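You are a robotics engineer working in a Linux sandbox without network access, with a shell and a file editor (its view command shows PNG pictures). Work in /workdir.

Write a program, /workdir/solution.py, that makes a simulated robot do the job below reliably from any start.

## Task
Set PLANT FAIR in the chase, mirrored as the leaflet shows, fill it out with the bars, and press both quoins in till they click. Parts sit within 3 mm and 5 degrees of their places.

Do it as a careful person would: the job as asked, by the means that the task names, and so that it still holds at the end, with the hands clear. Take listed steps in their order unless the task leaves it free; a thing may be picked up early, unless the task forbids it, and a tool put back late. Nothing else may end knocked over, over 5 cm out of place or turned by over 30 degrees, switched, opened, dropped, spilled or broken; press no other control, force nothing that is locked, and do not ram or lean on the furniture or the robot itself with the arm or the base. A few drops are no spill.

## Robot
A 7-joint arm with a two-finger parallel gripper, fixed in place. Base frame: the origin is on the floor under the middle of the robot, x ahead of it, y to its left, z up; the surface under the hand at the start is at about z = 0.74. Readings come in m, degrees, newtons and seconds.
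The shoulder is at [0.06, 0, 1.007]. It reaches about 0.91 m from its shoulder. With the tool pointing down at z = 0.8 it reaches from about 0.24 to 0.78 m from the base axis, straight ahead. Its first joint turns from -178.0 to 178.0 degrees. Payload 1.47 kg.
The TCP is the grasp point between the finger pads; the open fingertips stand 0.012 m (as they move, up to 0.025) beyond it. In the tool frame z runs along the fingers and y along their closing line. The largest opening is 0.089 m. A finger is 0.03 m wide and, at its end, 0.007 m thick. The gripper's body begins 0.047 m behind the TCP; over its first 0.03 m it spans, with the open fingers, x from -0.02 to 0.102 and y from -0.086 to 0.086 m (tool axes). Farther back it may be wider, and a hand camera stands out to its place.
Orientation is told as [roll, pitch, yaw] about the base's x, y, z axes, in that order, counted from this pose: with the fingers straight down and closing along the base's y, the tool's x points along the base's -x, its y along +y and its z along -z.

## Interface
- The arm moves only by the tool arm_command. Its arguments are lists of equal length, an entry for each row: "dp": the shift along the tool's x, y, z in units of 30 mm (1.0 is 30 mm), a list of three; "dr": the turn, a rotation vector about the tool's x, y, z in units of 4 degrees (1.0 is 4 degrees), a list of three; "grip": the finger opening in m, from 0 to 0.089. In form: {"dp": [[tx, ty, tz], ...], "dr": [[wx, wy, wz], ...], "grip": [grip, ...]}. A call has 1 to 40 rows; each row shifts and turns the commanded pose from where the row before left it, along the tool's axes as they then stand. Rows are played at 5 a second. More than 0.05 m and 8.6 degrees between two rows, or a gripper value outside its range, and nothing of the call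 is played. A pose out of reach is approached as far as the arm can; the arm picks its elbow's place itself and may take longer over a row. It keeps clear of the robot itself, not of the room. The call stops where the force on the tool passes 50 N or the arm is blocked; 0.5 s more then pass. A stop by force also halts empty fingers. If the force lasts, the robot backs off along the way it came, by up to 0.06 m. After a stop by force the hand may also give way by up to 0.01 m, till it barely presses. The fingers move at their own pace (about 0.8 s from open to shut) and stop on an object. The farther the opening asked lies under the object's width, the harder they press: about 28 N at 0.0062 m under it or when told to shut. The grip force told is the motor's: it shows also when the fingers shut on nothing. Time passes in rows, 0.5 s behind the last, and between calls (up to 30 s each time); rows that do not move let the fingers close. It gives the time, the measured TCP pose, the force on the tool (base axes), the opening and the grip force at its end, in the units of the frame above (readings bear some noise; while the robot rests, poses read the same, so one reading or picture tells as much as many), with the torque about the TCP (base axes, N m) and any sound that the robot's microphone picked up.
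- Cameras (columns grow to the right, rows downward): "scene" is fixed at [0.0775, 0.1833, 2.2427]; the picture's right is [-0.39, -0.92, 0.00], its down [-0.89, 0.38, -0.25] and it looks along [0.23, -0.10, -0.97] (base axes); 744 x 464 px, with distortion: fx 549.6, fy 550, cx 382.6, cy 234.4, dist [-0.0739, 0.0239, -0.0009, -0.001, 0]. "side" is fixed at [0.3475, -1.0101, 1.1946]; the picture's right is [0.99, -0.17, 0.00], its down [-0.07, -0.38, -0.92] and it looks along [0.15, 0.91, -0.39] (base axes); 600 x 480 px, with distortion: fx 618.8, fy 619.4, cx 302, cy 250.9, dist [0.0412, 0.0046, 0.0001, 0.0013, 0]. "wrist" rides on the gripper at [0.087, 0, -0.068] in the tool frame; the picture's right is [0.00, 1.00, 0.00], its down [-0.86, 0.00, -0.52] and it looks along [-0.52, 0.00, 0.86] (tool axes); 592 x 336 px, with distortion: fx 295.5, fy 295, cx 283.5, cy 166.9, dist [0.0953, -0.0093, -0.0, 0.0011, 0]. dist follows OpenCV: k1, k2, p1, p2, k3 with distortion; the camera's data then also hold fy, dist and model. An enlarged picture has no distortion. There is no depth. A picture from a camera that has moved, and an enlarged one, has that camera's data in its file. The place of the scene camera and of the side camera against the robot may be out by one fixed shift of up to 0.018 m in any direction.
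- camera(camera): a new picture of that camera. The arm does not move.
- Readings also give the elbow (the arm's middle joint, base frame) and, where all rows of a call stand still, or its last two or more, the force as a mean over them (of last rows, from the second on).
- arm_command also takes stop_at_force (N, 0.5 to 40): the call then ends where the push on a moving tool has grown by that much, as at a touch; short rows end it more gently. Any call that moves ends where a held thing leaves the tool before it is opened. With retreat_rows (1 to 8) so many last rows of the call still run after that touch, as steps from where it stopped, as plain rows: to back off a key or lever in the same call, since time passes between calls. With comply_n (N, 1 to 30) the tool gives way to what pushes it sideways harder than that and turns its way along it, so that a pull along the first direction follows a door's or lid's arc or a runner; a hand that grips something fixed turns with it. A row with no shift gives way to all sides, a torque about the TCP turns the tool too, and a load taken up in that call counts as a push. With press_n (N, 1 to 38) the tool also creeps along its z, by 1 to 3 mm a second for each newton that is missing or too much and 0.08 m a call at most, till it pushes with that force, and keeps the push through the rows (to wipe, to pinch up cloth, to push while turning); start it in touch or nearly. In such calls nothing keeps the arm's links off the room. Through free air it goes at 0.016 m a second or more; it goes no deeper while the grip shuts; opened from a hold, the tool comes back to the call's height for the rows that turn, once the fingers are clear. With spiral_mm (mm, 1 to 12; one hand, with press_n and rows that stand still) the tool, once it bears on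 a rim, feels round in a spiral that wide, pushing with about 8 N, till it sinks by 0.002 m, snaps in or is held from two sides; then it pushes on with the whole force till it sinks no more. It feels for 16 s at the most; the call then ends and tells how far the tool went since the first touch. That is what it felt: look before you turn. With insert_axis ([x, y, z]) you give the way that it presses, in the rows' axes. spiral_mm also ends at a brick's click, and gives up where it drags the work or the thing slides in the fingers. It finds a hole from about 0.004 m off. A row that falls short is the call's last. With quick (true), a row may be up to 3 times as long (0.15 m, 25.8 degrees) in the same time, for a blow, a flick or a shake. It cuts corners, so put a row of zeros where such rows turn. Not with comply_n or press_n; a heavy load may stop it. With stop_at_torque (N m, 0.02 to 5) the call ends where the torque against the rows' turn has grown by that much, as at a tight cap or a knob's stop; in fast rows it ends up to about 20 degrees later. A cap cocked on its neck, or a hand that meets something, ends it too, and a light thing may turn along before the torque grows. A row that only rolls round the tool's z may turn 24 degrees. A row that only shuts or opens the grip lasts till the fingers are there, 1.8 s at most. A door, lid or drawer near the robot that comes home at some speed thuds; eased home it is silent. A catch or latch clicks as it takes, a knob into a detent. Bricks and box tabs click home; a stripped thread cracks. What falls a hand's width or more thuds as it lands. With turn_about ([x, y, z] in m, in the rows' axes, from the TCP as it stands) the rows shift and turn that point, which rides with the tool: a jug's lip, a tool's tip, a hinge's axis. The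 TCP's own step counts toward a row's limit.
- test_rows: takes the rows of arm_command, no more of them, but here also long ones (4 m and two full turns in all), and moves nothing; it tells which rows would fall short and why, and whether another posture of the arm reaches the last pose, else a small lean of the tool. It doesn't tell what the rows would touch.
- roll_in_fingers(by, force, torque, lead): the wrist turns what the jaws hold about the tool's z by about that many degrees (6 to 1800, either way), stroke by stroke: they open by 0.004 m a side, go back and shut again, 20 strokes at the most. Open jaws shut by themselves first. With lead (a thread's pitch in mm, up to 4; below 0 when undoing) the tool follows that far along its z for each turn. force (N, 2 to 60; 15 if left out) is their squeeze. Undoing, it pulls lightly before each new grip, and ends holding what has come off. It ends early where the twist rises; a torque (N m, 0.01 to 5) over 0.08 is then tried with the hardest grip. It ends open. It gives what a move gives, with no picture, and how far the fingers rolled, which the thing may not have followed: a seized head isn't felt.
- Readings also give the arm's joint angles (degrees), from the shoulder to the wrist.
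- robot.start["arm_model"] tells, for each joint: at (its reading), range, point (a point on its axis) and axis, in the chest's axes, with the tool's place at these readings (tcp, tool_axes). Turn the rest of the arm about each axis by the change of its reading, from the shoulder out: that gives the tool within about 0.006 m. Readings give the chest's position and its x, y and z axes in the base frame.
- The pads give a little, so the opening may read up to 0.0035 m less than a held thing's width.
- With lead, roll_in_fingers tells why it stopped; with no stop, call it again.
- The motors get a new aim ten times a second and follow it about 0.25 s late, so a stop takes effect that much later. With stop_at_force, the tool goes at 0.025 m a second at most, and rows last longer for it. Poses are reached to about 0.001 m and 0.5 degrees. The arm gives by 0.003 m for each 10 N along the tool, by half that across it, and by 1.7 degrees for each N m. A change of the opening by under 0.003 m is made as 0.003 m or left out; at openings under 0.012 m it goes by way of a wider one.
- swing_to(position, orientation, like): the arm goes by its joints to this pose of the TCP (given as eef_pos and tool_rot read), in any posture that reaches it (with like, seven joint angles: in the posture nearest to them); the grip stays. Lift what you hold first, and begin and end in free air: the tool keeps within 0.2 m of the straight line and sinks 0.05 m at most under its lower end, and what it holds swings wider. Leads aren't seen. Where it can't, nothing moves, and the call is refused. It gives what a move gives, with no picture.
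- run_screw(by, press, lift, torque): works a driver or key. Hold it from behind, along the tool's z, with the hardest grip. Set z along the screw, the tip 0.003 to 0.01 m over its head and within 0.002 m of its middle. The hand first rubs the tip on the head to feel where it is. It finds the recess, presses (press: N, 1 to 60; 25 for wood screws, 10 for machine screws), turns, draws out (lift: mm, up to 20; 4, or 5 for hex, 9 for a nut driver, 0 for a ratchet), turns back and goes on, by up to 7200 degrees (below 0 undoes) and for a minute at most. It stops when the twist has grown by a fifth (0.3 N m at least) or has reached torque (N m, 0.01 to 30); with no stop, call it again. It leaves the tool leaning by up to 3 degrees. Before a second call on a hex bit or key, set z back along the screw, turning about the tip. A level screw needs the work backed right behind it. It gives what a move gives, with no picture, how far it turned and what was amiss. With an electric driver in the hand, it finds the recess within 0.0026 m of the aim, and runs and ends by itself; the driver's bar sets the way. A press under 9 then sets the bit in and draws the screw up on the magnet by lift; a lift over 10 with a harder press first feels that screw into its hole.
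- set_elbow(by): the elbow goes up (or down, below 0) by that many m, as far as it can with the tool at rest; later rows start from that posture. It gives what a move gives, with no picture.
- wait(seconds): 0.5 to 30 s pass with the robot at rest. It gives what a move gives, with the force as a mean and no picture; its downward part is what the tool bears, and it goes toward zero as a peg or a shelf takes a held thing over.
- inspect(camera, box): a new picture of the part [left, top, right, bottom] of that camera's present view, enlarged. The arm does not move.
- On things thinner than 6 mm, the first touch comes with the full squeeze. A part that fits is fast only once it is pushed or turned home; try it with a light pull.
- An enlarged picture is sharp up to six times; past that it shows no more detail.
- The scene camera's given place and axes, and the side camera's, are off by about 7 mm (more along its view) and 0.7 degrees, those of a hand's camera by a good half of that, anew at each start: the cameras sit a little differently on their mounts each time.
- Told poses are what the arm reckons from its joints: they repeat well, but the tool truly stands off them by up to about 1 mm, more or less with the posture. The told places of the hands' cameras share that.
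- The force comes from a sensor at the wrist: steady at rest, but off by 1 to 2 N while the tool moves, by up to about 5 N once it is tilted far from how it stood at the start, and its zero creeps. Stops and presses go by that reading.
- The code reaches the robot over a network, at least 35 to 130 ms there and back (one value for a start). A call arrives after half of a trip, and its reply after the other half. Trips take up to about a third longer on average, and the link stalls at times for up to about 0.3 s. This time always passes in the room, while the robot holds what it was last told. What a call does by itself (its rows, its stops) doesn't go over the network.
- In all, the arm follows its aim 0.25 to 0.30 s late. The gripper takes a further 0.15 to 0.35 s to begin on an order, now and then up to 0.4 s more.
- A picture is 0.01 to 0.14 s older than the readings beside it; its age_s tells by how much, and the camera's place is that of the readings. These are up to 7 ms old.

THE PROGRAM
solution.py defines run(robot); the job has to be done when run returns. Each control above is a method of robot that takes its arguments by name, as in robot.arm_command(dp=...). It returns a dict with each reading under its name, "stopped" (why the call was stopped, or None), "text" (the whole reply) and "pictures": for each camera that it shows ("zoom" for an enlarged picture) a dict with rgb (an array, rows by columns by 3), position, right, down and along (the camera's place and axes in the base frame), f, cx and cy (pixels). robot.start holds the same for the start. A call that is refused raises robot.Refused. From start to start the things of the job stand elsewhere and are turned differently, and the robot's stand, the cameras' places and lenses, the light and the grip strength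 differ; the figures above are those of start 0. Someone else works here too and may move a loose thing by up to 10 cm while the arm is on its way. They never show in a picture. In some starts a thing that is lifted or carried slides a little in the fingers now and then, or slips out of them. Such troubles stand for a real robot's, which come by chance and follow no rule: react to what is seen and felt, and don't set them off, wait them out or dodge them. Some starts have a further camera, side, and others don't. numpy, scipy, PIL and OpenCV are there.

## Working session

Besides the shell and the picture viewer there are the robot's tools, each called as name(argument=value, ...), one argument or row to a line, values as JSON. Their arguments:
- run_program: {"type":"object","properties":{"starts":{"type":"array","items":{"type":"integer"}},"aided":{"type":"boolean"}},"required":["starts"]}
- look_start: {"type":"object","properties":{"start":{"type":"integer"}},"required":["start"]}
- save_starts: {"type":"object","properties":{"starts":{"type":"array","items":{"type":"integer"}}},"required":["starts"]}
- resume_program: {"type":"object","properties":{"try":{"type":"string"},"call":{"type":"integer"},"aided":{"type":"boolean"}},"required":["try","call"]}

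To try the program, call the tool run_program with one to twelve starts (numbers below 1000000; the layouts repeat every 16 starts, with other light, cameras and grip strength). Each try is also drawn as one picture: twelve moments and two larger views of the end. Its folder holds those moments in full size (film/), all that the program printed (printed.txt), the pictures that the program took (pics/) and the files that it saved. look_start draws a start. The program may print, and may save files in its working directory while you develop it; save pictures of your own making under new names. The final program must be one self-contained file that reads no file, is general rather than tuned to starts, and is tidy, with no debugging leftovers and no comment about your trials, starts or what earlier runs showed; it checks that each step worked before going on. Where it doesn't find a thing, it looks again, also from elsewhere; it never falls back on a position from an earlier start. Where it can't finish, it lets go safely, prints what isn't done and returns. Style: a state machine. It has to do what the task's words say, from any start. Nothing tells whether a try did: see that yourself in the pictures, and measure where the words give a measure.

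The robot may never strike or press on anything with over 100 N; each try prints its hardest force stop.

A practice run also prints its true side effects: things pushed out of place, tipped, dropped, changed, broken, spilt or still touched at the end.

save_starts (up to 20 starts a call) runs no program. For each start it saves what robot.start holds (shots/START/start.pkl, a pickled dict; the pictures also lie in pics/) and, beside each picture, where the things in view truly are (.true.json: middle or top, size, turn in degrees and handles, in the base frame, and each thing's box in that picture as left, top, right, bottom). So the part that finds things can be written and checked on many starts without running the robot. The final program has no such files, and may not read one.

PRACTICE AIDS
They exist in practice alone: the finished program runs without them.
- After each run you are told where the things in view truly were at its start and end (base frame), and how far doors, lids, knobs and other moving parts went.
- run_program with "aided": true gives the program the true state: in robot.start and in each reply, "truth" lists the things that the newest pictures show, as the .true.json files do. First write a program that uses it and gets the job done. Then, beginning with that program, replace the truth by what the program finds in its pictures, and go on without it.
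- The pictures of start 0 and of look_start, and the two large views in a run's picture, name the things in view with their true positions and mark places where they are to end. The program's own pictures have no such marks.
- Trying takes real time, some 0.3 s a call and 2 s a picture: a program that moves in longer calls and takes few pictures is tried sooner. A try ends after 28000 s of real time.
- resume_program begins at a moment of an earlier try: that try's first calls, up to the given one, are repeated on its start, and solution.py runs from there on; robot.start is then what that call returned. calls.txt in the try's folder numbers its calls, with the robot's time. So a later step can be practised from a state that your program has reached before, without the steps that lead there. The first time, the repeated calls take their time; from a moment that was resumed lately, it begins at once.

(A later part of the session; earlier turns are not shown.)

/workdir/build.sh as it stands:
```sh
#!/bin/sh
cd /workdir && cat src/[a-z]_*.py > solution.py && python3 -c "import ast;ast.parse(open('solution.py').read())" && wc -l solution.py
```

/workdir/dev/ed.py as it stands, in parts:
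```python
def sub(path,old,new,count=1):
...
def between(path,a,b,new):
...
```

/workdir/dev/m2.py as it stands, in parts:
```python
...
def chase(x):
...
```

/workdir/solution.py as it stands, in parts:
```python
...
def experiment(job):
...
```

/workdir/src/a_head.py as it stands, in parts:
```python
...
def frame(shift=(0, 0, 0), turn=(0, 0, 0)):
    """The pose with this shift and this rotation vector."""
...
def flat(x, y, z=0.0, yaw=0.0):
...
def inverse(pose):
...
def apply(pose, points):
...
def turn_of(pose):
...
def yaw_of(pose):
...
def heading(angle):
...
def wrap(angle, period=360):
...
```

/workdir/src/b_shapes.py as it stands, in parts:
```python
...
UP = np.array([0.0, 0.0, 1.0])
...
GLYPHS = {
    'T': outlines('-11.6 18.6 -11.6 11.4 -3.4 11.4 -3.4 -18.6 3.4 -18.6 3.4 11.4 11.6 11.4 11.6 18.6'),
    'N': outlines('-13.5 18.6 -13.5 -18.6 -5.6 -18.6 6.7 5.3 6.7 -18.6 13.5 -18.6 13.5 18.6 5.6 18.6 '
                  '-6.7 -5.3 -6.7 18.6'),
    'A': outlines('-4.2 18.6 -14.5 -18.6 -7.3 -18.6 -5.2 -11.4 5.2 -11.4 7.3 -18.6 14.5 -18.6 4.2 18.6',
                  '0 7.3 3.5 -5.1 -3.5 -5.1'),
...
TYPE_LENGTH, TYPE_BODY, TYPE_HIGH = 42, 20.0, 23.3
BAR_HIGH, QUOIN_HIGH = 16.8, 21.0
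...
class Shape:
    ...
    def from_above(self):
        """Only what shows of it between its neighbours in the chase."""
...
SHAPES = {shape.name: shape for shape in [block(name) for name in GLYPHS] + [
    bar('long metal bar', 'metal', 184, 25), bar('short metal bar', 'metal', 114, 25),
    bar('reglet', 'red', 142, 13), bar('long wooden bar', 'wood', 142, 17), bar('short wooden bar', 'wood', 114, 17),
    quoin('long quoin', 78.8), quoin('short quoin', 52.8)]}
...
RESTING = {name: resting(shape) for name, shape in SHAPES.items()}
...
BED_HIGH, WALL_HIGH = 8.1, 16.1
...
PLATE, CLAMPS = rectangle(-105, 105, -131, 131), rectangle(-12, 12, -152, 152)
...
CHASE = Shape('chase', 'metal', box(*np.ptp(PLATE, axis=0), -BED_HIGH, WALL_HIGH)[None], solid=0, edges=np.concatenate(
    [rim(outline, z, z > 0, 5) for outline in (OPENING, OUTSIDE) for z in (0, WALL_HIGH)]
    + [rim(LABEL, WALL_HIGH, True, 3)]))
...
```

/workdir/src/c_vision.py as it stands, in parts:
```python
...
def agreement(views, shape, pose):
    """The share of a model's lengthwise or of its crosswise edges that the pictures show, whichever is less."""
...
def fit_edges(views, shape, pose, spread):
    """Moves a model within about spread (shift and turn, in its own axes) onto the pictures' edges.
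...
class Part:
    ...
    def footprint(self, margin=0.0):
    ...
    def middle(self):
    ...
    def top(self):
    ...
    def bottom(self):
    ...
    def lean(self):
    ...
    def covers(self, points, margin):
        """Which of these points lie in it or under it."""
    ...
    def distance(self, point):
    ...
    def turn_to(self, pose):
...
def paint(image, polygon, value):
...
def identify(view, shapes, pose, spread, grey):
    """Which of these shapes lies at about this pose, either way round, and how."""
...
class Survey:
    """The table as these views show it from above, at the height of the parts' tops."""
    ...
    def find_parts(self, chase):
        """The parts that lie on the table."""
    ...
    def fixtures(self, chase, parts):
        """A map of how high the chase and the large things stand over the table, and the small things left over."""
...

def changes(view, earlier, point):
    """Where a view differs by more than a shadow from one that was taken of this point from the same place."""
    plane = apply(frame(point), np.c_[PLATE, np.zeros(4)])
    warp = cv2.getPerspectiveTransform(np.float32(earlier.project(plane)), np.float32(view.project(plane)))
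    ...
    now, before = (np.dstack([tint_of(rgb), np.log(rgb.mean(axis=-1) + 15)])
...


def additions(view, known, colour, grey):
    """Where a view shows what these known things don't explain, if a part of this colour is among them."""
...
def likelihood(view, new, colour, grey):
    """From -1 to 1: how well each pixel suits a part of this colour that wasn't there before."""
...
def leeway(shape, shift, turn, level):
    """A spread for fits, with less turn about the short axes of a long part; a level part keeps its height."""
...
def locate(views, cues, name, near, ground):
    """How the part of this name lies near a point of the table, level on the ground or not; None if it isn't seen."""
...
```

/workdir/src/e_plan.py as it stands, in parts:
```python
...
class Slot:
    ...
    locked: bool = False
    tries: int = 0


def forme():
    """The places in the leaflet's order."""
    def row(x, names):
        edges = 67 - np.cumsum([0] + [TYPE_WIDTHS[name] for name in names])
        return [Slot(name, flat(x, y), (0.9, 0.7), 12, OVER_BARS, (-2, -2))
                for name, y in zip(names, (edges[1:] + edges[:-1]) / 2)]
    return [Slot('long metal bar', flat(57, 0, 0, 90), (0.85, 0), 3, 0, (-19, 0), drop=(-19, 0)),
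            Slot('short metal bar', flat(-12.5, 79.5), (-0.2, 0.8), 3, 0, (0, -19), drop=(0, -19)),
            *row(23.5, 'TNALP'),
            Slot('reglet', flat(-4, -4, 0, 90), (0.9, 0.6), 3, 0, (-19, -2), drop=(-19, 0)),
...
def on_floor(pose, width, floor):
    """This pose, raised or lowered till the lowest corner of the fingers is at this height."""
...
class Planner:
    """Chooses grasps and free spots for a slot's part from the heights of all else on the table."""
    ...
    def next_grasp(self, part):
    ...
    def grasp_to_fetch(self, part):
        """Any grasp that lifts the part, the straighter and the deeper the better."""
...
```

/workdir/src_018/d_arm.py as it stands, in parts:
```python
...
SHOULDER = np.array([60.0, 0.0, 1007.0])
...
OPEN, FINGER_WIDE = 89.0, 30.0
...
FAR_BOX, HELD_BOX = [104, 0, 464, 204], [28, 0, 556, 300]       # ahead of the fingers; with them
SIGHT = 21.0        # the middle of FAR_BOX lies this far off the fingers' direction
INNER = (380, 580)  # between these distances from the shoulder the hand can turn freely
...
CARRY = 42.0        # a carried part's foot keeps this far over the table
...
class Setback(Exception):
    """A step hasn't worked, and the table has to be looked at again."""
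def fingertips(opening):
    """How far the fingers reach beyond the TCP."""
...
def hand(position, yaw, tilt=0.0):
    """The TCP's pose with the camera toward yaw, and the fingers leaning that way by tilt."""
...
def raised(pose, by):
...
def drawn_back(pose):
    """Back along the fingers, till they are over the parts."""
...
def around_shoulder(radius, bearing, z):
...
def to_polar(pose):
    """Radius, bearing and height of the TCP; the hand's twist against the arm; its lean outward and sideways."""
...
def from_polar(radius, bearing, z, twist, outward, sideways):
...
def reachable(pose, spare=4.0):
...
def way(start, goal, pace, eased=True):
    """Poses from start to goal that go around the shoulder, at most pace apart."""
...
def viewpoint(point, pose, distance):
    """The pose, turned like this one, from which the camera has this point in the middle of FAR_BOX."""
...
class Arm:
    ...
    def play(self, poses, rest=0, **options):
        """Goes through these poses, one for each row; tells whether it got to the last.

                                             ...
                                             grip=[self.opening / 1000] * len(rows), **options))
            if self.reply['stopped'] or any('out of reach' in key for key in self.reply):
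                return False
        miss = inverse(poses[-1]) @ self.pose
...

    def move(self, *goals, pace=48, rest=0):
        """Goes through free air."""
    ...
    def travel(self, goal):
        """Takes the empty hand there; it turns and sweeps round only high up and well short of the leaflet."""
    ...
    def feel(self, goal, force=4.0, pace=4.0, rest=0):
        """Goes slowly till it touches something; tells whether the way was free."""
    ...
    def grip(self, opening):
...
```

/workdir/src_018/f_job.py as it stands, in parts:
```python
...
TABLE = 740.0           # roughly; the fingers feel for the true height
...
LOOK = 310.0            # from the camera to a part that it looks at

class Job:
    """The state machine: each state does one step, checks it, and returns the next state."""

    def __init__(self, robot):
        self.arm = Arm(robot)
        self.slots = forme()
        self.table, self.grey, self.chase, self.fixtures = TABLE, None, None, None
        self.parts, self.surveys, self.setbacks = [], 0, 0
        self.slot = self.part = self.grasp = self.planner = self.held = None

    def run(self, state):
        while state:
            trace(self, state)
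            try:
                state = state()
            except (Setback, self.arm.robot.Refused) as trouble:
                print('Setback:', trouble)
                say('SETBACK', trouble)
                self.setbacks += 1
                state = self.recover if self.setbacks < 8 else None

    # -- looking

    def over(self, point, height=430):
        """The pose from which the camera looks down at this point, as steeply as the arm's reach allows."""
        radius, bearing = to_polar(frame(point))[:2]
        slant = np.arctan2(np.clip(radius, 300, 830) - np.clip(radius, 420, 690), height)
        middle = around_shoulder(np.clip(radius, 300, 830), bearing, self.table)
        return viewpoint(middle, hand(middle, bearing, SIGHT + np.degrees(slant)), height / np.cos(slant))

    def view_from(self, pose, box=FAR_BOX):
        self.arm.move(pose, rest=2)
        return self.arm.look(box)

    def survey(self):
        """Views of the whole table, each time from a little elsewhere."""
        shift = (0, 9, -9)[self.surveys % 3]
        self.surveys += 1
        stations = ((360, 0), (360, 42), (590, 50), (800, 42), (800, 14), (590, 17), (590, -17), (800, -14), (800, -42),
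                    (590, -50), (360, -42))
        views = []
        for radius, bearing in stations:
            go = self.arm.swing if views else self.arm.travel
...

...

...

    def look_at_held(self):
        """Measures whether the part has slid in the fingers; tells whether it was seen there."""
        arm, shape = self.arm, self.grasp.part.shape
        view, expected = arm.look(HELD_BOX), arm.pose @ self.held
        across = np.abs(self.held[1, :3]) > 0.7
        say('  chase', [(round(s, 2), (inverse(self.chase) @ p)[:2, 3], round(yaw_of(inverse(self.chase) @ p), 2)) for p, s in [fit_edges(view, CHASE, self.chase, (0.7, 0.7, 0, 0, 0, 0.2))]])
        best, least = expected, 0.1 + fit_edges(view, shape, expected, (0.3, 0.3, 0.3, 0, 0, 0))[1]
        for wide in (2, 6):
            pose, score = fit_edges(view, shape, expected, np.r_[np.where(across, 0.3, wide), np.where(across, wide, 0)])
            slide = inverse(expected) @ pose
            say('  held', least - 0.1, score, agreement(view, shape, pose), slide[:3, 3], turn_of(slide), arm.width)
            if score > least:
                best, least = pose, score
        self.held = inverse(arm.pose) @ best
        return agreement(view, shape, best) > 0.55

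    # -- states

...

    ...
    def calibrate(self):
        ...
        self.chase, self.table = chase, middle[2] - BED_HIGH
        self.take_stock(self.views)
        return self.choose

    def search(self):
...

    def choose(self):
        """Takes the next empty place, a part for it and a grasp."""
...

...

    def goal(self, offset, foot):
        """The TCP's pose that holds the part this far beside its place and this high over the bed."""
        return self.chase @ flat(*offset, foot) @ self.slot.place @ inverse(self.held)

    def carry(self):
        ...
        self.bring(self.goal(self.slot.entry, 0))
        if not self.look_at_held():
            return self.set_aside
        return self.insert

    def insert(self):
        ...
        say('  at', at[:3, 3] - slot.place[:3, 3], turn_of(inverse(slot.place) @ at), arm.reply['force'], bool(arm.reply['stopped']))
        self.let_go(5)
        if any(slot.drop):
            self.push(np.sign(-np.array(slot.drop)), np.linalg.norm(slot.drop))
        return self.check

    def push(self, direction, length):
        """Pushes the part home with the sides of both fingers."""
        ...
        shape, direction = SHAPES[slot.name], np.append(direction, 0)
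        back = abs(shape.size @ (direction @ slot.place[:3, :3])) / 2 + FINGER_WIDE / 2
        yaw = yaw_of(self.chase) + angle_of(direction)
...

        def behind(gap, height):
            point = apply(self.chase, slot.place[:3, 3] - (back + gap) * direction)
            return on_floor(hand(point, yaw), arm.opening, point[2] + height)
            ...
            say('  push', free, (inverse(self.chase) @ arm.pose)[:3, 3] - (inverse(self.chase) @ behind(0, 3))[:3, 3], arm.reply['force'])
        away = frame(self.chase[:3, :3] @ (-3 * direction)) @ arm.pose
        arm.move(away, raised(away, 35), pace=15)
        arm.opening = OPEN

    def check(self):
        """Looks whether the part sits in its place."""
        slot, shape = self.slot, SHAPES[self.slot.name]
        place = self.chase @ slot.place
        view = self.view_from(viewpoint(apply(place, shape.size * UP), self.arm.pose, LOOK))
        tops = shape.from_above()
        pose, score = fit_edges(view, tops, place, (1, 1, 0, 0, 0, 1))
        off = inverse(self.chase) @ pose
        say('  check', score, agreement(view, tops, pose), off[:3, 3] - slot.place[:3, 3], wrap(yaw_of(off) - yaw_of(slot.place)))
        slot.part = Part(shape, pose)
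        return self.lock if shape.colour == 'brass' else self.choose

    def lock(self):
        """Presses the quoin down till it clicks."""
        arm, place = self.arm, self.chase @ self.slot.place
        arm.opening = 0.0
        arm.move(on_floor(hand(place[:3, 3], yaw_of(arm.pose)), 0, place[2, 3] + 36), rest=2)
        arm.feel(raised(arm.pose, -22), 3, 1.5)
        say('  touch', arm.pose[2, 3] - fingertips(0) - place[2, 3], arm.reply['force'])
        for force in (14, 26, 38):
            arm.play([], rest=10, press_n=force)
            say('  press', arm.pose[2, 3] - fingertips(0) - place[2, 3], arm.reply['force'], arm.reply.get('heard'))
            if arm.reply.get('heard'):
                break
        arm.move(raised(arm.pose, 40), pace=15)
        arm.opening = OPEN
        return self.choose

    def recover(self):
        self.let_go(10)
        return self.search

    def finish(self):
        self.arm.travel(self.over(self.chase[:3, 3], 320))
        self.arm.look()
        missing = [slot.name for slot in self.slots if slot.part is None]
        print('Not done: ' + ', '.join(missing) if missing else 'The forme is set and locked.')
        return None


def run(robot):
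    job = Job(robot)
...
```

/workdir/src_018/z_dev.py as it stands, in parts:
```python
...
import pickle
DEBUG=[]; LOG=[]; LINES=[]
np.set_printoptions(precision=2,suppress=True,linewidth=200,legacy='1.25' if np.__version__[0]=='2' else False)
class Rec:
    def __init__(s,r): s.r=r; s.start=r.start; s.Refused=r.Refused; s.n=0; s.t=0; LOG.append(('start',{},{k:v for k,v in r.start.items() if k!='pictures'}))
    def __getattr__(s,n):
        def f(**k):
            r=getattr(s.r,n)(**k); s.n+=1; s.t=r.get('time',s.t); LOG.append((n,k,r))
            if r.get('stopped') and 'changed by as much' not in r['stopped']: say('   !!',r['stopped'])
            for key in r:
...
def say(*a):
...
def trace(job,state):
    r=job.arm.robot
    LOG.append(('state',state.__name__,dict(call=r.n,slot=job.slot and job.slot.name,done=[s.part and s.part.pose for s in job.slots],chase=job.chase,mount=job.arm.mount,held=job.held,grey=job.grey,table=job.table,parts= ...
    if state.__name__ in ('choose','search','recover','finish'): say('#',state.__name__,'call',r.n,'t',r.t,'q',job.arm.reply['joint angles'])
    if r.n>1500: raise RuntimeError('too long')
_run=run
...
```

```bash
cd /workdir && cat > /tmp/e1.py <<'EOF'
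exec(open('/workdir/dev/ed.py').read())
sub('d_arm.py','''            if self.reply['stopped'] or any('out of reach' in key for key in self.reply):
''','''            if 'left the tool' in (self.reply['stopped'] or ''):
                raise Setback('a part has slipped out of the fingers')
            if self.reply['stopped'] or any('out of reach' in key for key in self.reply):
''')
between('f_job.py','class Job:','    def view_from(','''class Job:
    """The state machine: each state does one step, checks it, and returns the next state."""

    def __init__(self, robot):
        self.arm = Arm(robot)
        self.slots = forme()
        self.table, self.grey, self.chase, self.fixtures = TABLE, None, None, None
        self.parts = []         # what lies about
        self.leads = []         # where the wanted part may be
        self.reference = None   # views of the chase from when all in it was last in order
        self.slot = self.part = self.located = self.grasp = self.planner = self.held = None
        self.surveys = self.setbacks = 0

    def run(self, state):
        while state:
            trace(self, state)
            try:
                state = state()
            except (Setback, self.arm.robot.Refused) as trouble:
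                print('Setback:', trouble)
                say('SETBACK', trouble)
                self.setbacks += 1
                state = None if state == self.finish else self.recover if self.setbacks < 40 else self.finish
        missing = [slot.name for slot in self.slots if not slot.done()]
        print('Not done: ' + ', '.join(missing) if missing else 'The forme is set and both quoins have clicked.')

    def known(self):
        return self.parts + [slot.part for slot in self.slots if slot.part]

    # -- looking

    def over(self, point, height=430, roll=0, twist=0):
        """The pose from which the camera looks down at this point, as steeply as the arm's reach allows."""
        radius, bearing = to_polar(frame(point))[:2]
        slant = np.arctan2(np.clip(radius, 300, 830) - np.clip(radius, 420, 690), height)
        turned = flat(0, 0, 0, bearing + twist) @ frame(turn=(roll, 0, 0)) @ hand((0, 0, 0), 0, SIGHT + np.degrees(slant))
        return viewpoint(around_shoulder(np.clip(radius, 300, 830), bearing, self.table), turned, height / np.cos(slant))

    def views_from(self, poses):
        views = []
        for pose in poses:
            go = self.arm.swing if views else self.arm.travel
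            go(pose)
            views.append(self.arm.look())
        return views

    def both_sides(self, point, height=340, twist=0):
        return self.views_from([self.over(point, height, roll, twist) for roll in (-18, 18)])

    def chase_views(self):
        return self.both_sides(apply(self.chase, (-15, 0, 0)), 430, yaw_of(self.chase) - to_polar(self.chase)[1])

''')
between('f_job.py','        views = []\n        for radius, bearing in stations','    def look_at_held','''        return self.views_from([self.over(around_shoulder(radius, bearing + shift, 0)) for radius, bearing in stations])

    def take_stock(self, views):
        survey = Survey(views, self.table, self.grey)
        parts = survey.find_parts(self.chase)
        self.fixtures, oddments = survey.fixtures(self.chase, parts)
        self.parts, self.leads = parts + oddments, [self.chase[:3, 3]] + [thing.middle() for thing in oddments]
        say('stock', len(self.parts), ''.join(sorted(p.shape.name[:1] for p in parts)), [(o.middle()[:2], o.shape.size[:2]) for o in oddments])

    def seek(self, point):
        """The state that looks for the wanted part near this point."""
        self.parts = [part for part in self.parts if part is not self.part]
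        self.leads = [point]
        return self.relocate

''')
between('f_job.py','    def look_at_held','    # -- states','''    def look_at_held(self):
        """Measures whether the part has slid in the fingers; tells whether it was seen there."""
        arm, shape = self.arm, self.part.shape
        views, expected = [arm.look(HELD_BOX)], arm.pose @ self.held
        across = np.abs(self.held[1, :3]) > 0.7
        best, least = expected, 0.1 + fit_edges(views, shape, expected, (0.3, 0.3, 0.3, 0, 0, 0))[1]
        for wide in (2, 6):
            pose, score = fit_edges(views, shape, expected, np.r_[np.where(across, 0.3, wide), np.where(across, wide, 0)])
            slide = inverse(expected) @ pose
            say('  held', least - 0.1, score, agreement(views, shape, pose), slide[:3, 3], turn_of(slide), arm.width)
            if score > least:
                best, least = pose, score
        self.held = inverse(arm.pose) @ best
        return agreement(views, shape, best) > 0.55

''')
sub('f_job.py','''        self.take_stock(self.views)
        return self.choose
''','''        self.take_stock(self.views)
        return self.check
''')
between('f_job.py','    def choose(self)','    def goal(self','''    def relocate(self):
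        """Finds out how the wanted part lies, after it has fallen, been put aside or been moved."""
        slot, near = self.slot, np.append(self.leads.pop()[:2], self.table)
        colour, known = SHAPES[slot.name].colour, self.known() + [Part(CHASE, self.chase)]

        def look(views, references):
            cues = []
            for view, earlier in zip(views, references):
                new = additions(view, known, colour, self.grey)
                cues.append(likelihood(view, new | changes(view, earlier, self.chase) if earlier else new, colour, self.grey))
            return locate(views, cues, slot.name, near, self.fixtures)
        by_chase = np.all(np.abs(apply(inverse(self.chase), near)[:2]) < (130, 190))
        part = by_chase and look(self.chase_views(), self.reference) or look(self.both_sides(near), (None, None))
        if not part:
            return self.relocate if self.leads else self.search
        say('  located', part.shape.upright, (inverse(self.chase) @ part.pose)[:3, 3], yaw_of(part.pose), part.lean())
        if slot.holds(part, self.chase):
            slot.part = part
            return self.check
        self.parts = [other for other in self.parts if not part.covers(other.pose[None, :3, 3] + 5 * UP, 0)[0]] + [part]
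        self.located = part
        return self.choose

    def choose(self):
        """Takes the next place to be filled, a part for it and a grasp."""
        self.slot = slot = next((slot for slot in self.slots if not slot.done()), None)
        located, self.located = self.located, None
        if slot is None or slot.tries == 14:
            return self.finish
        slot.tries += 1
        if slot.part:
            return self.lock
        for part in sorted((part for part in self.parts if part.shape.name == slot.name),
                           key=lambda part: (part is not located, part.distance(SHOULDER))):
            others = [other for other in self.known() if other is not part]
            self.part, self.planner = part, Planner(self.fixtures, self.table, others, slot, self.chase)
            self.grasp = self.planner.next_grasp(part) or self.planner.grasp_to_fetch(part)
            if self.grasp:
                say(slot.name, self.grasp.purpose, to_polar(self.grasp.pose()), self.grasp.opening, self.grasp.hold[2, 3] - fingertips(self.grasp.width))
                return self.pick if part is located else self.approach
            say('NO GRASP', slot.name)
            if part is located:
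                return self.finish
        return self.relocate if self.leads else self.search

    def approach(self):
        """Looks at the part from over its grasp."""
        arm, part = self.arm, self.grasp.part
        pose = viewpoint(part.middle(), self.grasp.pose(), LOOK)
        arm.opening = OPEN
        view, = self.views_from([pose if reachable(pose, 15) else self.over(part.middle(), LOOK)])
        shapes = [part.shape] if part.shape.name in GLYPHS else RESTING[part.shape.name]
        seen = identify(view, shapes, part.pose, (1.5, 1.5, 0, 0, 0, 1.5), self.grey)
        say('  seen', agreement([view], seen.shape, seen.pose), (inverse(part.pose) @ seen.pose)[:3, 3], part.turn_to(seen.pose))
        if agreement([view], seen.shape, seen.pose) < 0.55 or seen.shape is not part.shape or abs(part.turn_to(seen.pose)) > 10:
            return self.seek(part.middle())
        part.pose = seen.pose
        return self.pick

    def pick(self):
        arm, grasp, shape = self.arm, self.grasp, self.part.shape
        pose = grasp.pose()
        arm.opening = grasp.opening
        if np.linalg.norm(turn_of(inverse(arm.pose) @ pose)) > 15:
            arm.travel(drawn_back(pose))
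        else:
            arm.move(drawn_back(pose), rest=2)
        if not arm.feel(pose, rest=2) and np.linalg.norm(arm.pose[:3, 3] - pose[:3, 3]) > 2.5:
            raise Setback(f'the fingers met something on the way to the {shape.name}')
        arm.grip(0)
        say('  grip', arm.width, grasp.width, (inverse(pose) @ arm.pose)[:3, 3], arm.reply['force'])
        if not -4 < arm.width - grasp.width < 3:
            raise Setback(f'the fingers missed the {shape.name}')
        held = inverse(grasp.hold if grasp.shut is None else grasp.shut)
        if grasp.purpose == 'set':
            expected = flat(*(arm.pose @ held)[:2, 3], self.part.pose[2, 3], yaw_of(arm.pose @ held))
            views = [arm.look(HELD_BOX)]
            across = np.abs(held[1, :2]) > 0.7
            seen, score = fit_edges(views, shape, expected, (*np.where(across, 0.3, 1.5), 0, 0, 0, 0))
            say('  gripped', score, agreement(views, shape, seen), (inverse(expected) @ seen)[:3, 3])
            if agreement(views, shape, seen) < 0.55:
                grasp.purpose, seen = 'fetch', expected
            held = inverse(arm.pose) @ seen
        self.held = held
        self.parts.remove(self.part)
        return {'set': self.carry, 'fetch': self.set_aside, 'turn': self.turn_over}[grasp.purpose]

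    def bring(self, goal):
        """Carries the held part to over this pose, turning it well away from the leaflet."""
        arm = self.arm
        ends = [raised(pose, self.table + CARRY - Part(self.part.shape, pose @ self.held).bottom()) for pose in (arm.pose, goal)]
        inner = [from_polar(np.clip(polar[0], *INNER), *polar[1:]) for polar in map(to_polar, ends)]
        arm.move(ends[0], pace=15)
        arm.move(*inner, ends[1], pace=30, rest=2)
        self.check_grip()

    def holding(self):
        return self.held is not None and self.arm.width > self.grasp.width - 5

    def check_grip(self):
        if not self.holding():
            raise Setback(f'the {self.slot.name} is no longer in the fingers')

    def let_go(self, extra):
        """Opens the fingers and draws them back; returns where the part was."""
        arm = self.arm
        point, self.held = (arm.pose @ self.held)[:3, 3], None
        arm.grip(arm.width + extra)
        arm.move(drawn_back(arm.pose), pace=15)
        arm.opening = OPEN
        return point

    def set_aside(self):
        """Puts the held part on a free spot within easy reach."""
        arm = self.arm
        for _ in range(2):
            spot = self.planner.spot(arm.pose, self.part.shape, self.held, arm.width)
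            if spot is None:
                return self.finish
            self.bring(spot)
            if arm.feel(raised(spot, 4), 3):
                arm.feel(raised(spot, 0.3), 3, 1)
            say('  aside', to_polar(spot), (arm.pose @ self.held)[:3, 3], turn_of(arm.pose @ self.held))
            if arm.pose[2, 3] < spot[2, 3] + 9:
                break
            paint(self.planner.heights, Part(self.part.shape, spot @ self.held).footprint(20), TYPE_HIGH)
        return self.seek(self.let_go(14))

    def turn_over(self):
        """Rolls the held part over till it falls onto its next side when it is let go."""
        arm, grasp = self.arm, self.grasp
        end = grasp.part.pose @ grasp.after
        arm.move(raised(arm.pose, 25), raised(end, 25), raised(end, 8), pace=15)
        self.check_grip()
        arm.feel(end, 3, 1.5)
        return self.seek(self.let_go(12))

''')
sub('f_job.py','''        """The TCP's pose that holds the part this far beside its place and this high over the bed."""
        return self.chase @ flat(*offset, foot) @''','''        """The TCP's pose that holds the part this far beside its goal and this high over the bed."""
        return self.chase @ flat(*np.add(offset, self.slot.pack), foot) @''')
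sub('f_job.py','''        if not self.look_at_held():
            return self.set_aside
        return self.insert
''','''        return self.insert if self.look_at_held() else self.set_aside
''')
sub('f_job.py','''        self.let_go(5)
        if any(slot.drop):
            self.push(np.sign(-np.array(slot.drop)), np.linalg.norm(slot.drop))
        return self.check
''','''        self.let_go(5)
        slot.part = Part(self.part.shape, self.chase @ flat(*slot.pack) @ slot.place)
        return self.push if any(slot.drop) else self.check
''')
between('f_job.py','    def push(self','        back = abs','''    def push(self):
        """Pushes the part home with the sides of both fingers."""
        arm, slot = self.arm, self.slot
        length = np.linalg.norm(slot.drop)
        shape, direction = slot.part.shape, -np.append(slot.drop, 0) / length
''')
sub('f_job.py',"point = apply(self.chase, slot.place[:3, 3] - (back + gap) * direction)","point = slot.part.pose[:3, 3] - (back + gap) * heading(yaw)")
sub('f_job.py',"""        away = frame(self.chase[:3, :3] @ (-3 * direction)) @ arm.pose
        arm.move(away, raised(away, 35), pace=15)
        arm.opening = OPEN
""","""        away = frame(-3 * heading(yaw)) @ arm.pose
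        arm.move(away, raised(away, 35), pace=15)
        arm.opening = OPEN
        return self.check
""")
between('f_job.py','    def check(self)','def run(robot)','''    def check(self):
        """Looks whether all that has been set sits in its place."""
        views = self.chase_views()
        for slot in self.slots:
            if slot.part is None:
                continue
            part, tops = slot.part, slot.part.shape.from_above()
            level, score = fit_edges(views, tops, part.pose, leeway(tops, 1, 1.5, level=True))
            free, better = fit_edges(views, tops, level, leeway(tops, 2, 3, level=False))
            part.pose = free if better > score + 0.1 else level
            off = inverse(self.chase) @ part.pose
            if slot is self.slot or better > score + 0.05 or np.linalg.norm(off[:2, 3] - slot.place[:2, 3]) > 1.8 or agreement(views, tops, part.pose) < 0.7: say('  check', slot.name, score, better, agreement(views, tops, part.pose), off[:3, 3] - slot.place[:3, 3], wrap(yaw_of(off) - yaw_of(slot.place), 180), (inverse(level) @ free)[2, 3], Part(tops, free).lean())
            if agreement(views, tops, part.pose) < 0.55 or not slot.holds(part, self.chase):
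                say('MISPLACED', slot.name)
                self.slot, self.part, slot.part = slot, part, None
                slot.tries += 1
                return self.seek(part.middle()) if slot.tries < 14 else self.finish
        self.reference = views
        return self.choose

    def lock(self):
        """Presses the quoin down, harder each time, till it clicks."""
        arm, slot = self.arm, self.slot
        bed = self.chase[2, 3]
        arm.opening = 0.0
        arm.travel(on_floor(hand(slot.part.middle(), yaw_of(self.chase @ slot.place)), 0, bed + 36))
        arm.feel(raised(arm.pose, -22), 3, 1.5)
        say('  touch', arm.pose[2, 3] - fingertips(0) - bed, arm.reply['force'])
        for force in (16, 28, 38):
            arm.play([], rest=10, press_n=force)
            say('  press', arm.pose[2, 3] - fingertips(0) - bed, arm.reply['force'], arm.reply.get('heard'))
            if arm.reply.get('heard'):
                break
        slot.locked = bool(arm.reply.get('heard')) or arm.pose[2, 3] - fingertips(0) < bed + QUOIN_HIGH + 0.5
        arm.move(raised(arm.pose, 40), pace=15)
        arm.opening = OPEN
        return self.check

    def recover(self):
        """Gets the hand free after a setback and finds out how things stand."""
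        arm = self.arm
        arm.grip(arm.opening)
        if self.holding():
            return self.set_aside
        lost, self.held = self.held, None
        point = (arm.pose @ lost)[:3, 3] if lost is not None else self.part and self.part.middle()
        if arm.opening == 0 and self.grasp:
            arm.grip(self.grasp.opening)
        arm.play(way(arm.pose, drawn_back(arm.pose), 15))
        arm.opening = OPEN
        if self.reference is None:
            return self.find_chase
        return self.check if self.slot is None or self.slot.part else self.seek(point) if self.part else self.search

    def finish(self):
        """Sets down what is still held and takes the hand away."""
        arm = self.arm
        if self.holding():
            arm.feel(raised(arm.pose, -CARRY - 20), 3)
            self.let_go(10)
        arm.opening = OPEN
        arm.travel(self.over(around_shoulder(420, 0, 0)))


''')
sub('e_plan.py','''    tries: int = 0

''','''    tries: int = 0

    def holds(self, part, chase):
        """Whether this part sits here as it should."""
        place = chase @ self.place
        return (part.shape.upright is None and part.distance(place[:, 3]) < 2.3 and abs(part.turn_to(place)) < 3.5
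                and part.top() < place[2, 3] + part.shape.extent[1, 2] + 2.8)

    def done(self):
        return self.part is not None and (self.locked or 'quoin' not in self.name)

''')
sub('c_vision.py','''def changes(view, earlier, point):
    """Where a view differs by more than a shadow from one that was taken of this point from the same place."""
    plane = apply(frame(point), np.c_[PLATE, np.zeros(4)])''','''def changes(view, earlier, chase):
    """Where a view of the chase differs by more than a shadow from one that was taken from the same place."""
    plane = apply(chase, np.c_[PLATE, np.full(4, WALL_HIGH)])''')
# dev recorder with injected drops
sub('z_dev.py','''            r=getattr(s.r,n)(**k); s.n+=1; s.t=r.get('time',s.t); LOG.append((n,k,r))
''','''            if n=='arm_command' and INJECT and s.state=='carry' and 'stop_at_force' not in k and len(k['dp'])>6 and max(k['grip'])==0 and s.rng.random()<INJECT*(0.25 if s.dropped==s.slot else 1):
                left=np.cumsum([30*np.linalg.norm(d) for d in k['dp']][::-1])[::-1]; i=int(np.argmax(left<=s.rng.uniform(0,190))); s.dropped=s.slot
                k=dict(dp=k['dp'][:i+2],dr=k['dr'][:i+2],grip=([0]*max(i-1,0)+[min(0.089,s.w+0.008)]*9)[:len(k['dp'][:i+2])])
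                LOG.append((n,k,s.r.arm_command(**k))); s.n+=1; say('INJECT',s.slot,left[i])
                k=dict(dp=[[0,0,-0.6]],dr=[[0,0,0]],grip=[0.089]); LOG.append((n,k,s.r.arm_command(**k))); s.n+=1
                k=dict(dp=[[0,0,0]]*5,dr=[[0,0,0]]*5,grip=[0]*5); r=dict(s.r.arm_command(**k),stopped='the held thing left the tool')
            else: r=getattr(s.r,n)(**k)
            s.n+=1; s.t=r.get('time',s.t); s.w=r.get('gripper_width',s.w); LOG.append((n,k,r))
''')
sub('z_dev.py',"s.n=0; s.t=0;","s.n=0; s.t=0; s.w=0; s.state=s.dropped=s.slot=None; s.rng=np.random.default_rng(int(r.start['pictures']['wrist']['rgb'].sum()) if 'pictures' in r.start and 'wrist' in r.start['pictures'] else 0);")
sub('z_dev.py',"    r=job.arm.robot\n","    r=job.arm.robot; r.state=state.__name__; r.slot=job.slot and id(job.slot)\n")
sub('z_dev.py',"say('INJECT',s.slot,left[i])","say('INJECT',left[i])")
sub('z_dev.py',"DEBUG=[];","INJECT=0\nDEBUG=[];")
sub('z_dev.py',"if r.n>1500","if r.n>2500")
sub('z_dev.py',"parts=[(p.shape.name,p.shape.upright,p.pose) for p in job.parts]","leads=list(job.leads),fixtures=job.fixtures.astype('float16')[::2,::2] if state.__name__=='check' and job.reference is None else None,parts=[(p.shape.name,p.shape.upright,p.pose) for p in job.parts]")
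sub('z_dev.py',"in ('choose','search','recover','finish'): say('#',state.__name__,'call',r.n,'t',r.t,'q',job.arm.reply['joint angles'])","in ('choose','search','recover','finish','relocate'): say('#',state.__name__,'call',r.n,'t',r.t)")
sub('z_dev.py',"if r.get('stopped') and 'changed by as much' not in r['stopped']","if r.get('stopped') and 'changed by as much' not in r['stopped'] and 'left the tool' not in r['stopped']")
EOF
python3 /tmp/e1.py; cat > /tmp/t.py <<'EOF'
exec(open('/workdir/dev/lib.py').read())
class R: start=dict(eef_pos=[.4,0,1],tool_rot=[0,0,0],gripper_width=.089)
j=Job(R)
for r in (280,300,350,420,550,690,750,830,880):
    print(r,[ (reachable(j.over(around_shoulder(r,20,0),h,18),10),to_polar(j.over(around_shoulder(r,20,0),h,18))[[0,2]].round().tolist()) for h in (340,430)])
EOF
python3 /tmp/t.py
```

```text
280 [(np.True_, [345.0, 996.0]), (np.True_, [357.0, 1077.0])]
300 [(np.True_, [345.0, 996.0]), (np.True_, [357.0, 1077.0])]
350 [(np.True_, [354.0, 986.0]), (np.True_, [365.0, 1069.0])]
420 [(np.True_, [371.0, 973.0]), (np.True_, [378.0, 1059.0])]
550 [(np.True_, [499.0, 973.0]), (np.True_, [504.0, 1059.0])]
690 [(np.True_, [638.0, 973.0]), (np.True_, [642.0, 1059.0])]
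750 [(np.True_, [655.0, 965.0]), (np.True_, [655.0, 1052.0])]
830 [(np.True_, [677.0, 960.0]), (np.True_, [673.0, 1047.0])]
880 [(np.True_, [677.0, 960.0]), (np.True_, [673.0, 1047.0])]
```

```bash
cd /workdir
./build.sh; sed -i 's/^INJECT=0/INJECT=0.5/' solution.py; python3 -m pyflakes solution.py 2>&1 | head
```

```text
1499 solution.py
python3.13: No module named pyflakes
```

run_program(
  starts=[21,22,23,24],
)

```text
start 21: the program ran to its end; ended at 129 s after 82 calls; force stops 0; side effects: none; picture: runs/020_start21/film.png
truly, at the start (base frame, m): long metal bar middle [0.667, -0.382, 0.749], turned -5.0 degrees; short metal bar middle [0.53, -0.27, 0.749], turned 71.0 degrees; red reglet middle [0.471, -0.169, 0.749], turned -6.0 degrees; short wooden bar middle [0.71, -0.23, 0.749], turned 105.0 degrees; long wooden bar middle [0.653, -0.322, 0.749], turned -173.0 degrees; wood type t block middle [0.557, 0.19, 0.752], turned -61.0 degrees; wood type n block middle [0.857, 0.303, 0.752], turned 156.0 degrees; wood type a block middle [0.524, 0.448, 0.752], turned 174.0 degrees; wood type l block middle [0.838, 0.212, 0.752], turned 86.0 degrees; wood type p block middle [0.481, 0.375, 0.752], turned 130.0 degrees; flower ornament middle [0.629, 0.366, 0.752], turned -17.0 degrees; wood type r block middle [0.661, 0.242, 0.752], turned -83.0 degrees; wood type i block middle [0.401, 0.063, 0.752], turned -155.0 degrees; wood type a block middle [0.459, -0.103, 0.752], turned -171.0 degrees; wood type f block middle [0.478, 0.187, 0.752], turned 173.0 degrees; flower ornament middle [0.826, 0.37, 0.752], turned -39.0 degrees
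truly, at the end (base frame, m): long metal bar middle [0.645, -0.01, 0.757], turned 91.0 degrees; short metal bar middle [0.53, -0.27, 0.749], turned 71.0 degrees; red reglet middle [0.471, -0.169, 0.749], turned -6.0 degrees; short wooden bar middle [0.71, -0.23, 0.749], turned 105.0 degrees; long wooden bar middle [0.653, -0.322, 0.749], turned -173.0 degrees; wood type t block middle [0.557, 0.19, 0.752], turned -61.0 degrees; wood type n block middle [0.857, 0.303, 0.752], turned 156.0 degrees; wood type a block middle [0.524, 0.448, 0.752], turned 174.0 degrees; wood type l block middle [0.838, 0.212, 0.752], turned 86.0 degrees; wood type p block middle [0.481, 0.375, 0.752], turned 130.0 degrees; flower ornament middle [0.629, 0.366, 0.752], turned -17.0 degrees; wood type r block middle [0.661, 0.242, 0.752], turned -83.0 degrees; wood type i block middle [0.401, 0.063, 0.752], turned -155.0 degrees; wood type a block middle [0.459, -0.103, 0.752], turned -171.0 degrees; wood type f block middle [0.478, 0.187, 0.752], turned 173.0 degrees; flower ornament middle [0.826, 0.37, 0.752], turned -39.0 degrees
Not done: long metal bar, short metal bar, T, N, A, L, P, reglet, flower, R, I, A, F, flower, long wooden bar, short wooden bar, long quoin, short quoin

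start 22: the program ran to its end; ended at 1991 s after 1110 calls; force stops 1, the hardest at 50 N; side effects: none; picture: runs/020_start22/film.png
truly, at the start (base frame, m): long metal bar middle [0.757, -0.436, 0.749], turned -162.0 degrees; short metal bar middle [0.622, -0.248, 0.749], turned -169.0 degrees; red reglet middle [0.523, -0.533, 0.749], turned 174.0 degrees; short wooden bar middle [0.461, -0.26, 0.749], turned -13.0 degrees; long wooden bar middle [0.488, -0.336, 0.749], turned -23.0 degrees; wood type t block middle [0.78, 0.281, 0.752], turned 7.0 degrees; wood type n block middle [0.753, 0.134, 0.752], turned 157.0 degrees; wood type a block middle [0.564, 0.434, 0.752], turned -23.0 degrees; wood type l block middle [0.514, 0.245, 0.752], turned 92.0 degrees; wood type p block middle [0.697, 0.349, 0.752], turned -61.0 degrees; flower ornament middle [0.416, -0.007, 0.752], turned -94.0 degrees; wood type r block middle [0.464, 0.149, 0.752], turned -80.0 degrees; wood type i block middle [0.508, 0.335, 0.752], turned -151.0 degrees; wood type a block middle [0.544, 0.164, 0.752], turned -45.0 degrees; wood type f block middle [0.39, 0.312, 0.752], turned -57.0 degrees; flower ornament middle [0.76, 0.221, 0.752], turned -117.0 degrees
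truly, at the end (base frame, m): long metal bar middle [0.663, -0.06, 0.757], turned 90.0 degrees; short metal bar middle [0.593, 0.02, 0.757], turned 180.0 degrees; red reglet middle [0.602, -0.064, 0.757], turned -90.0 degrees; short wooden bar middle [0.593, -0.144, 0.757], turned 0.0 degrees; long wooden bar middle [0.544, -0.064, 0.757], turned 90.0 degrees; wood type t block middle [0.629, -0.006, 0.76], turned -90.0 degrees; wood type n block middle [0.629, -0.035, 0.76], turned 90.0 degrees; wood type a block middle [0.574, -0.073, 0.76], turned -90.0 degrees; wood type l block middle [0.629, -0.095, 0.76], turned -90.0 degrees; wood type p block middle [0.629, -0.121, 0.76], turned -90.0 degrees; flower ornament middle [0.574, -0.003, 0.76], turned -90.0 degrees; wood type r block middle [0.574, -0.028, 0.76], turned -90.0 degrees; wood type i block middle [0.574, -0.049, 0.76], turned 90.0 degrees; wood type a block middle [0.629, -0.067, 0.76], turned -90.0 degrees; wood type f block middle [0.574, -0.102, 0.76], turned -90.0 degrees; flower ornament middle [0.574, -0.124, 0.76], turned -90.0 degrees
Setback: a part has slipped out of the fingers
Setback: a part has slipped out of the fingers
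Setback: a part has slipped out of the fingers
Setback: the fingers missed the P
Setback: a part has slipped out of the fingers
Setback: the fingers missed the P
Setback: the fingers missed the P
Setback: the fingers missed the P
Setback: the fingers missed the P
Setback: the fingers missed the P
Setback: the fingers missed the P
Setback: a part has slipped out of the fingers
Setback: the fingers missed the P
Setback: a part has slipped out of the fingers
Setback: a part has slipped out of the fingers
Setback: a part has slipped out of the fingers
Setback: a part has slipped out of the fingers
Setback: a part has slipped out of the fingers
Setback: a part has slipped out of the fingers
Setback: a part has slipped out of the fingers
The forme is set and both quoins have clicked.

start 23: the program ran to its end; ended at 965 s after 567 calls; force stops 0; side effects: none; picture: runs/020_start23/film.png
truly, at the start (base frame, m): long metal bar middle [0.66, -0.401, 0.749], turned 175.0 degrees; short metal bar middle [0.516, -0.201, 0.749], turned -92.0 degrees; red reglet middle [0.625, -0.531, 0.749], turned 170.0 degrees; short wooden bar middle [0.739, -0.155, 0.749], turned -100.0 degrees; long wooden bar middle [0.414, -0.333, 0.749], turned 50.0 degrees; wood type t block middle [0.597, 0.516, 0.752], turned 81.0 degrees; wood type n block middle [0.439, 0.095, 0.752], turned 164.0 degrees; wood type a block middle [0.468, 0.176, 0.752], turned 81.0 degrees; wood type l block middle [0.565, 0.445, 0.752], turned -176.0 degrees; wood type p block middle [0.456, 0.253, 0.752], turned 90.0 degrees; flower ornament middle [0.62, 0.19, 0.752], turned -79.0 degrees; wood type r block middle [0.538, 0.243, 0.752], turned -84.0 degrees; wood type i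 block middle [0.716, 0.254, 0.752], turned 76.0 degrees; wood type a block middle [0.778, 0.396, 0.752], turned -106.0 degrees; wood type f block middle [0.718, 0.321, 0.752], turned -150.0 degrees; flower ornament middle [0.621, 0.37, 0.752], turned 109.0 degrees
truly, at the end (base frame, m): long metal bar middle [0.663, -0.01, 0.757], turned -90.0 degrees; short metal bar middle [0.518, -0.203, 0.752], turned -24.0 degrees; red reglet middle [0.625, -0.531, 0.749], turned 170.0 degrees; short wooden bar middle [0.739, -0.155, 0.749], turned -100.0 degrees; long wooden bar middle [0.414, -0.333, 0.749], turned 50.0 degrees; wood type t block middle [0.597, 0.516, 0.752], turned 81.0 degrees; wood type n block middle [0.439, 0.095, 0.752], turned 164.0 degrees; wood type a block middle [0.468, 0.176, 0.752], turned 81.0 degrees; wood type l block middle [0.565, 0.445, 0.752], turned -176.0 degrees; wood type p block middle [0.456, 0.253, 0.752], turned 90.0 degrees; flower ornament middle [0.62, 0.19, 0.752], turned -79.0 degrees; wood type r block middle [0.538, 0.243, 0.752], turned -84.0 degrees; wood type i block middle [0.716, 0.254, 0.752], turned 76.0 degrees; wood type a block middle [0.778, 0.396, 0.752], turned -106.0 degrees; wood type f block middle [0.718, 0.321, 0.752], turned -150.0 degrees; flower ornament middle [0.621, 0.37, 0.752], turned 109.0 degrees
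Setback: a part has slipped out of the fingers
Setback: a part has slipped out of the fingers
Setback: a part has slipped out of the fingers
Setback: a part has slipped out of the fingers
Setback: a part has slipped out of the fingers
Not done: short metal bar, T, N, A, L, P, reglet, flower, R, I, A, F, flower, long wooden bar, short wooden bar, long quoin, short quoin

start 24: the program ran to its end; ended at 1081 s after 580 calls; force stops 0; side effects: none; picture: runs/020_start24/film.png
truly, at the start (base frame, m): long metal bar middle [0.665, -0.523, 0.749], turned -94.0 degrees; short metal bar middle [0.565, -0.393, 0.749], turned -142.0 degrees; red reglet middle [0.457, -0.552, 0.749], turned 39.0 degrees; short wooden bar middle [0.425, -0.098, 0.749], turned 144.0 degrees; long wooden bar middle [0.702, -0.314, 0.749], turned 67.0 degrees; wood type t block middle [0.411, 0.008, 0.752], turned 133.0 degrees; wood type n block middle [0.816, 0.195, 0.752], turned -45.0 degrees; wood type a block middle [0.532, 0.12, 0.752], turned 105.0 degrees; wood type l block middle [0.689, 0.376, 0.752], turned 49.0 degrees; wood type p block middle [0.398, 0.223, 0.752], turned 162.0 degrees; flower ornament middle [0.515, 0.302, 0.752], turned 47.0 degrees; wood type r block middle [0.544, 0.462, 0.752], turned 83.0 degrees; wood type i block middle [0.65, 0.317, 0.752], turned 56.0 degrees; wood type a block middle [0.454, 0.154, 0.752], turned -43.0 degrees; wood type f block middle [0.701, 0.224, 0.752], turned -179.0 degrees; flower ornament middle [0.472, 0.434, 0.752], turned 111.0 degrees
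truly, at the end (base frame, m): long metal bar middle [0.663, -0.06, 0.757], turned -90.0 degrees; short metal bar middle [0.593, 0.02, 0.757], turned 180.0 degrees; red reglet middle [0.598, -0.071, 0.754], turned 91.0 degrees; short wooden bar middle [0.425, -0.098, 0.749], turned 144.0 degrees; long wooden bar middle [0.702, -0.314, 0.749], turned 67.0 degrees; wood type t block middle [0.629, -0.006, 0.76], turned -90.0 degrees; wood type n block middle [0.629, -0.035, 0.76], turned -90.0 degrees; wood type a block middle [0.532, 0.12, 0.752], turned 105.0 degrees; wood type l block middle [0.629, -0.095, 0.76], turned -90.0 degrees; wood type p block middle [0.629, -0.121, 0.76], turned -90.0 degrees; flower ornament middle [0.515, 0.302, 0.752], turned 47.0 degrees; wood type r block middle [0.544, 0.462, 0.752], turned 83.0 degrees; wood type i block middle [0.65, 0.317, 0.752], turned 56.0 degrees; wood type a block middle [0.629, -0.067, 0.76], turned -90.0 degrees; wood type f block middle [0.701, 0.224, 0.752], turned -179.0 degrees; flower ornament middle [0.472, 0.434, 0.752], turned 111.0 degrees
Setback: a part has slipped out of the fingers
Setback: a part has slipped out of the fingers
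Setback: a part has slipped out of the fingers
Setback: a part has slipped out of the fingers
Setback: a part has slipped out of the fingers
Setback: a part has slipped out of the fingers
Setback: a part has slipped out of the fingers
Setback: a part has slipped out of the fingers
Setback: the fingers missed the P
Setback: the fingers missed the P
Setback: the fingers missed the P
Setback: the fingers missed the P
Setback: a part has slipped out of the fingers
Not done: reglet, flower, R, I, A, F, flower, long wooden bar, short wooden bar, long quoin, short quoin
```

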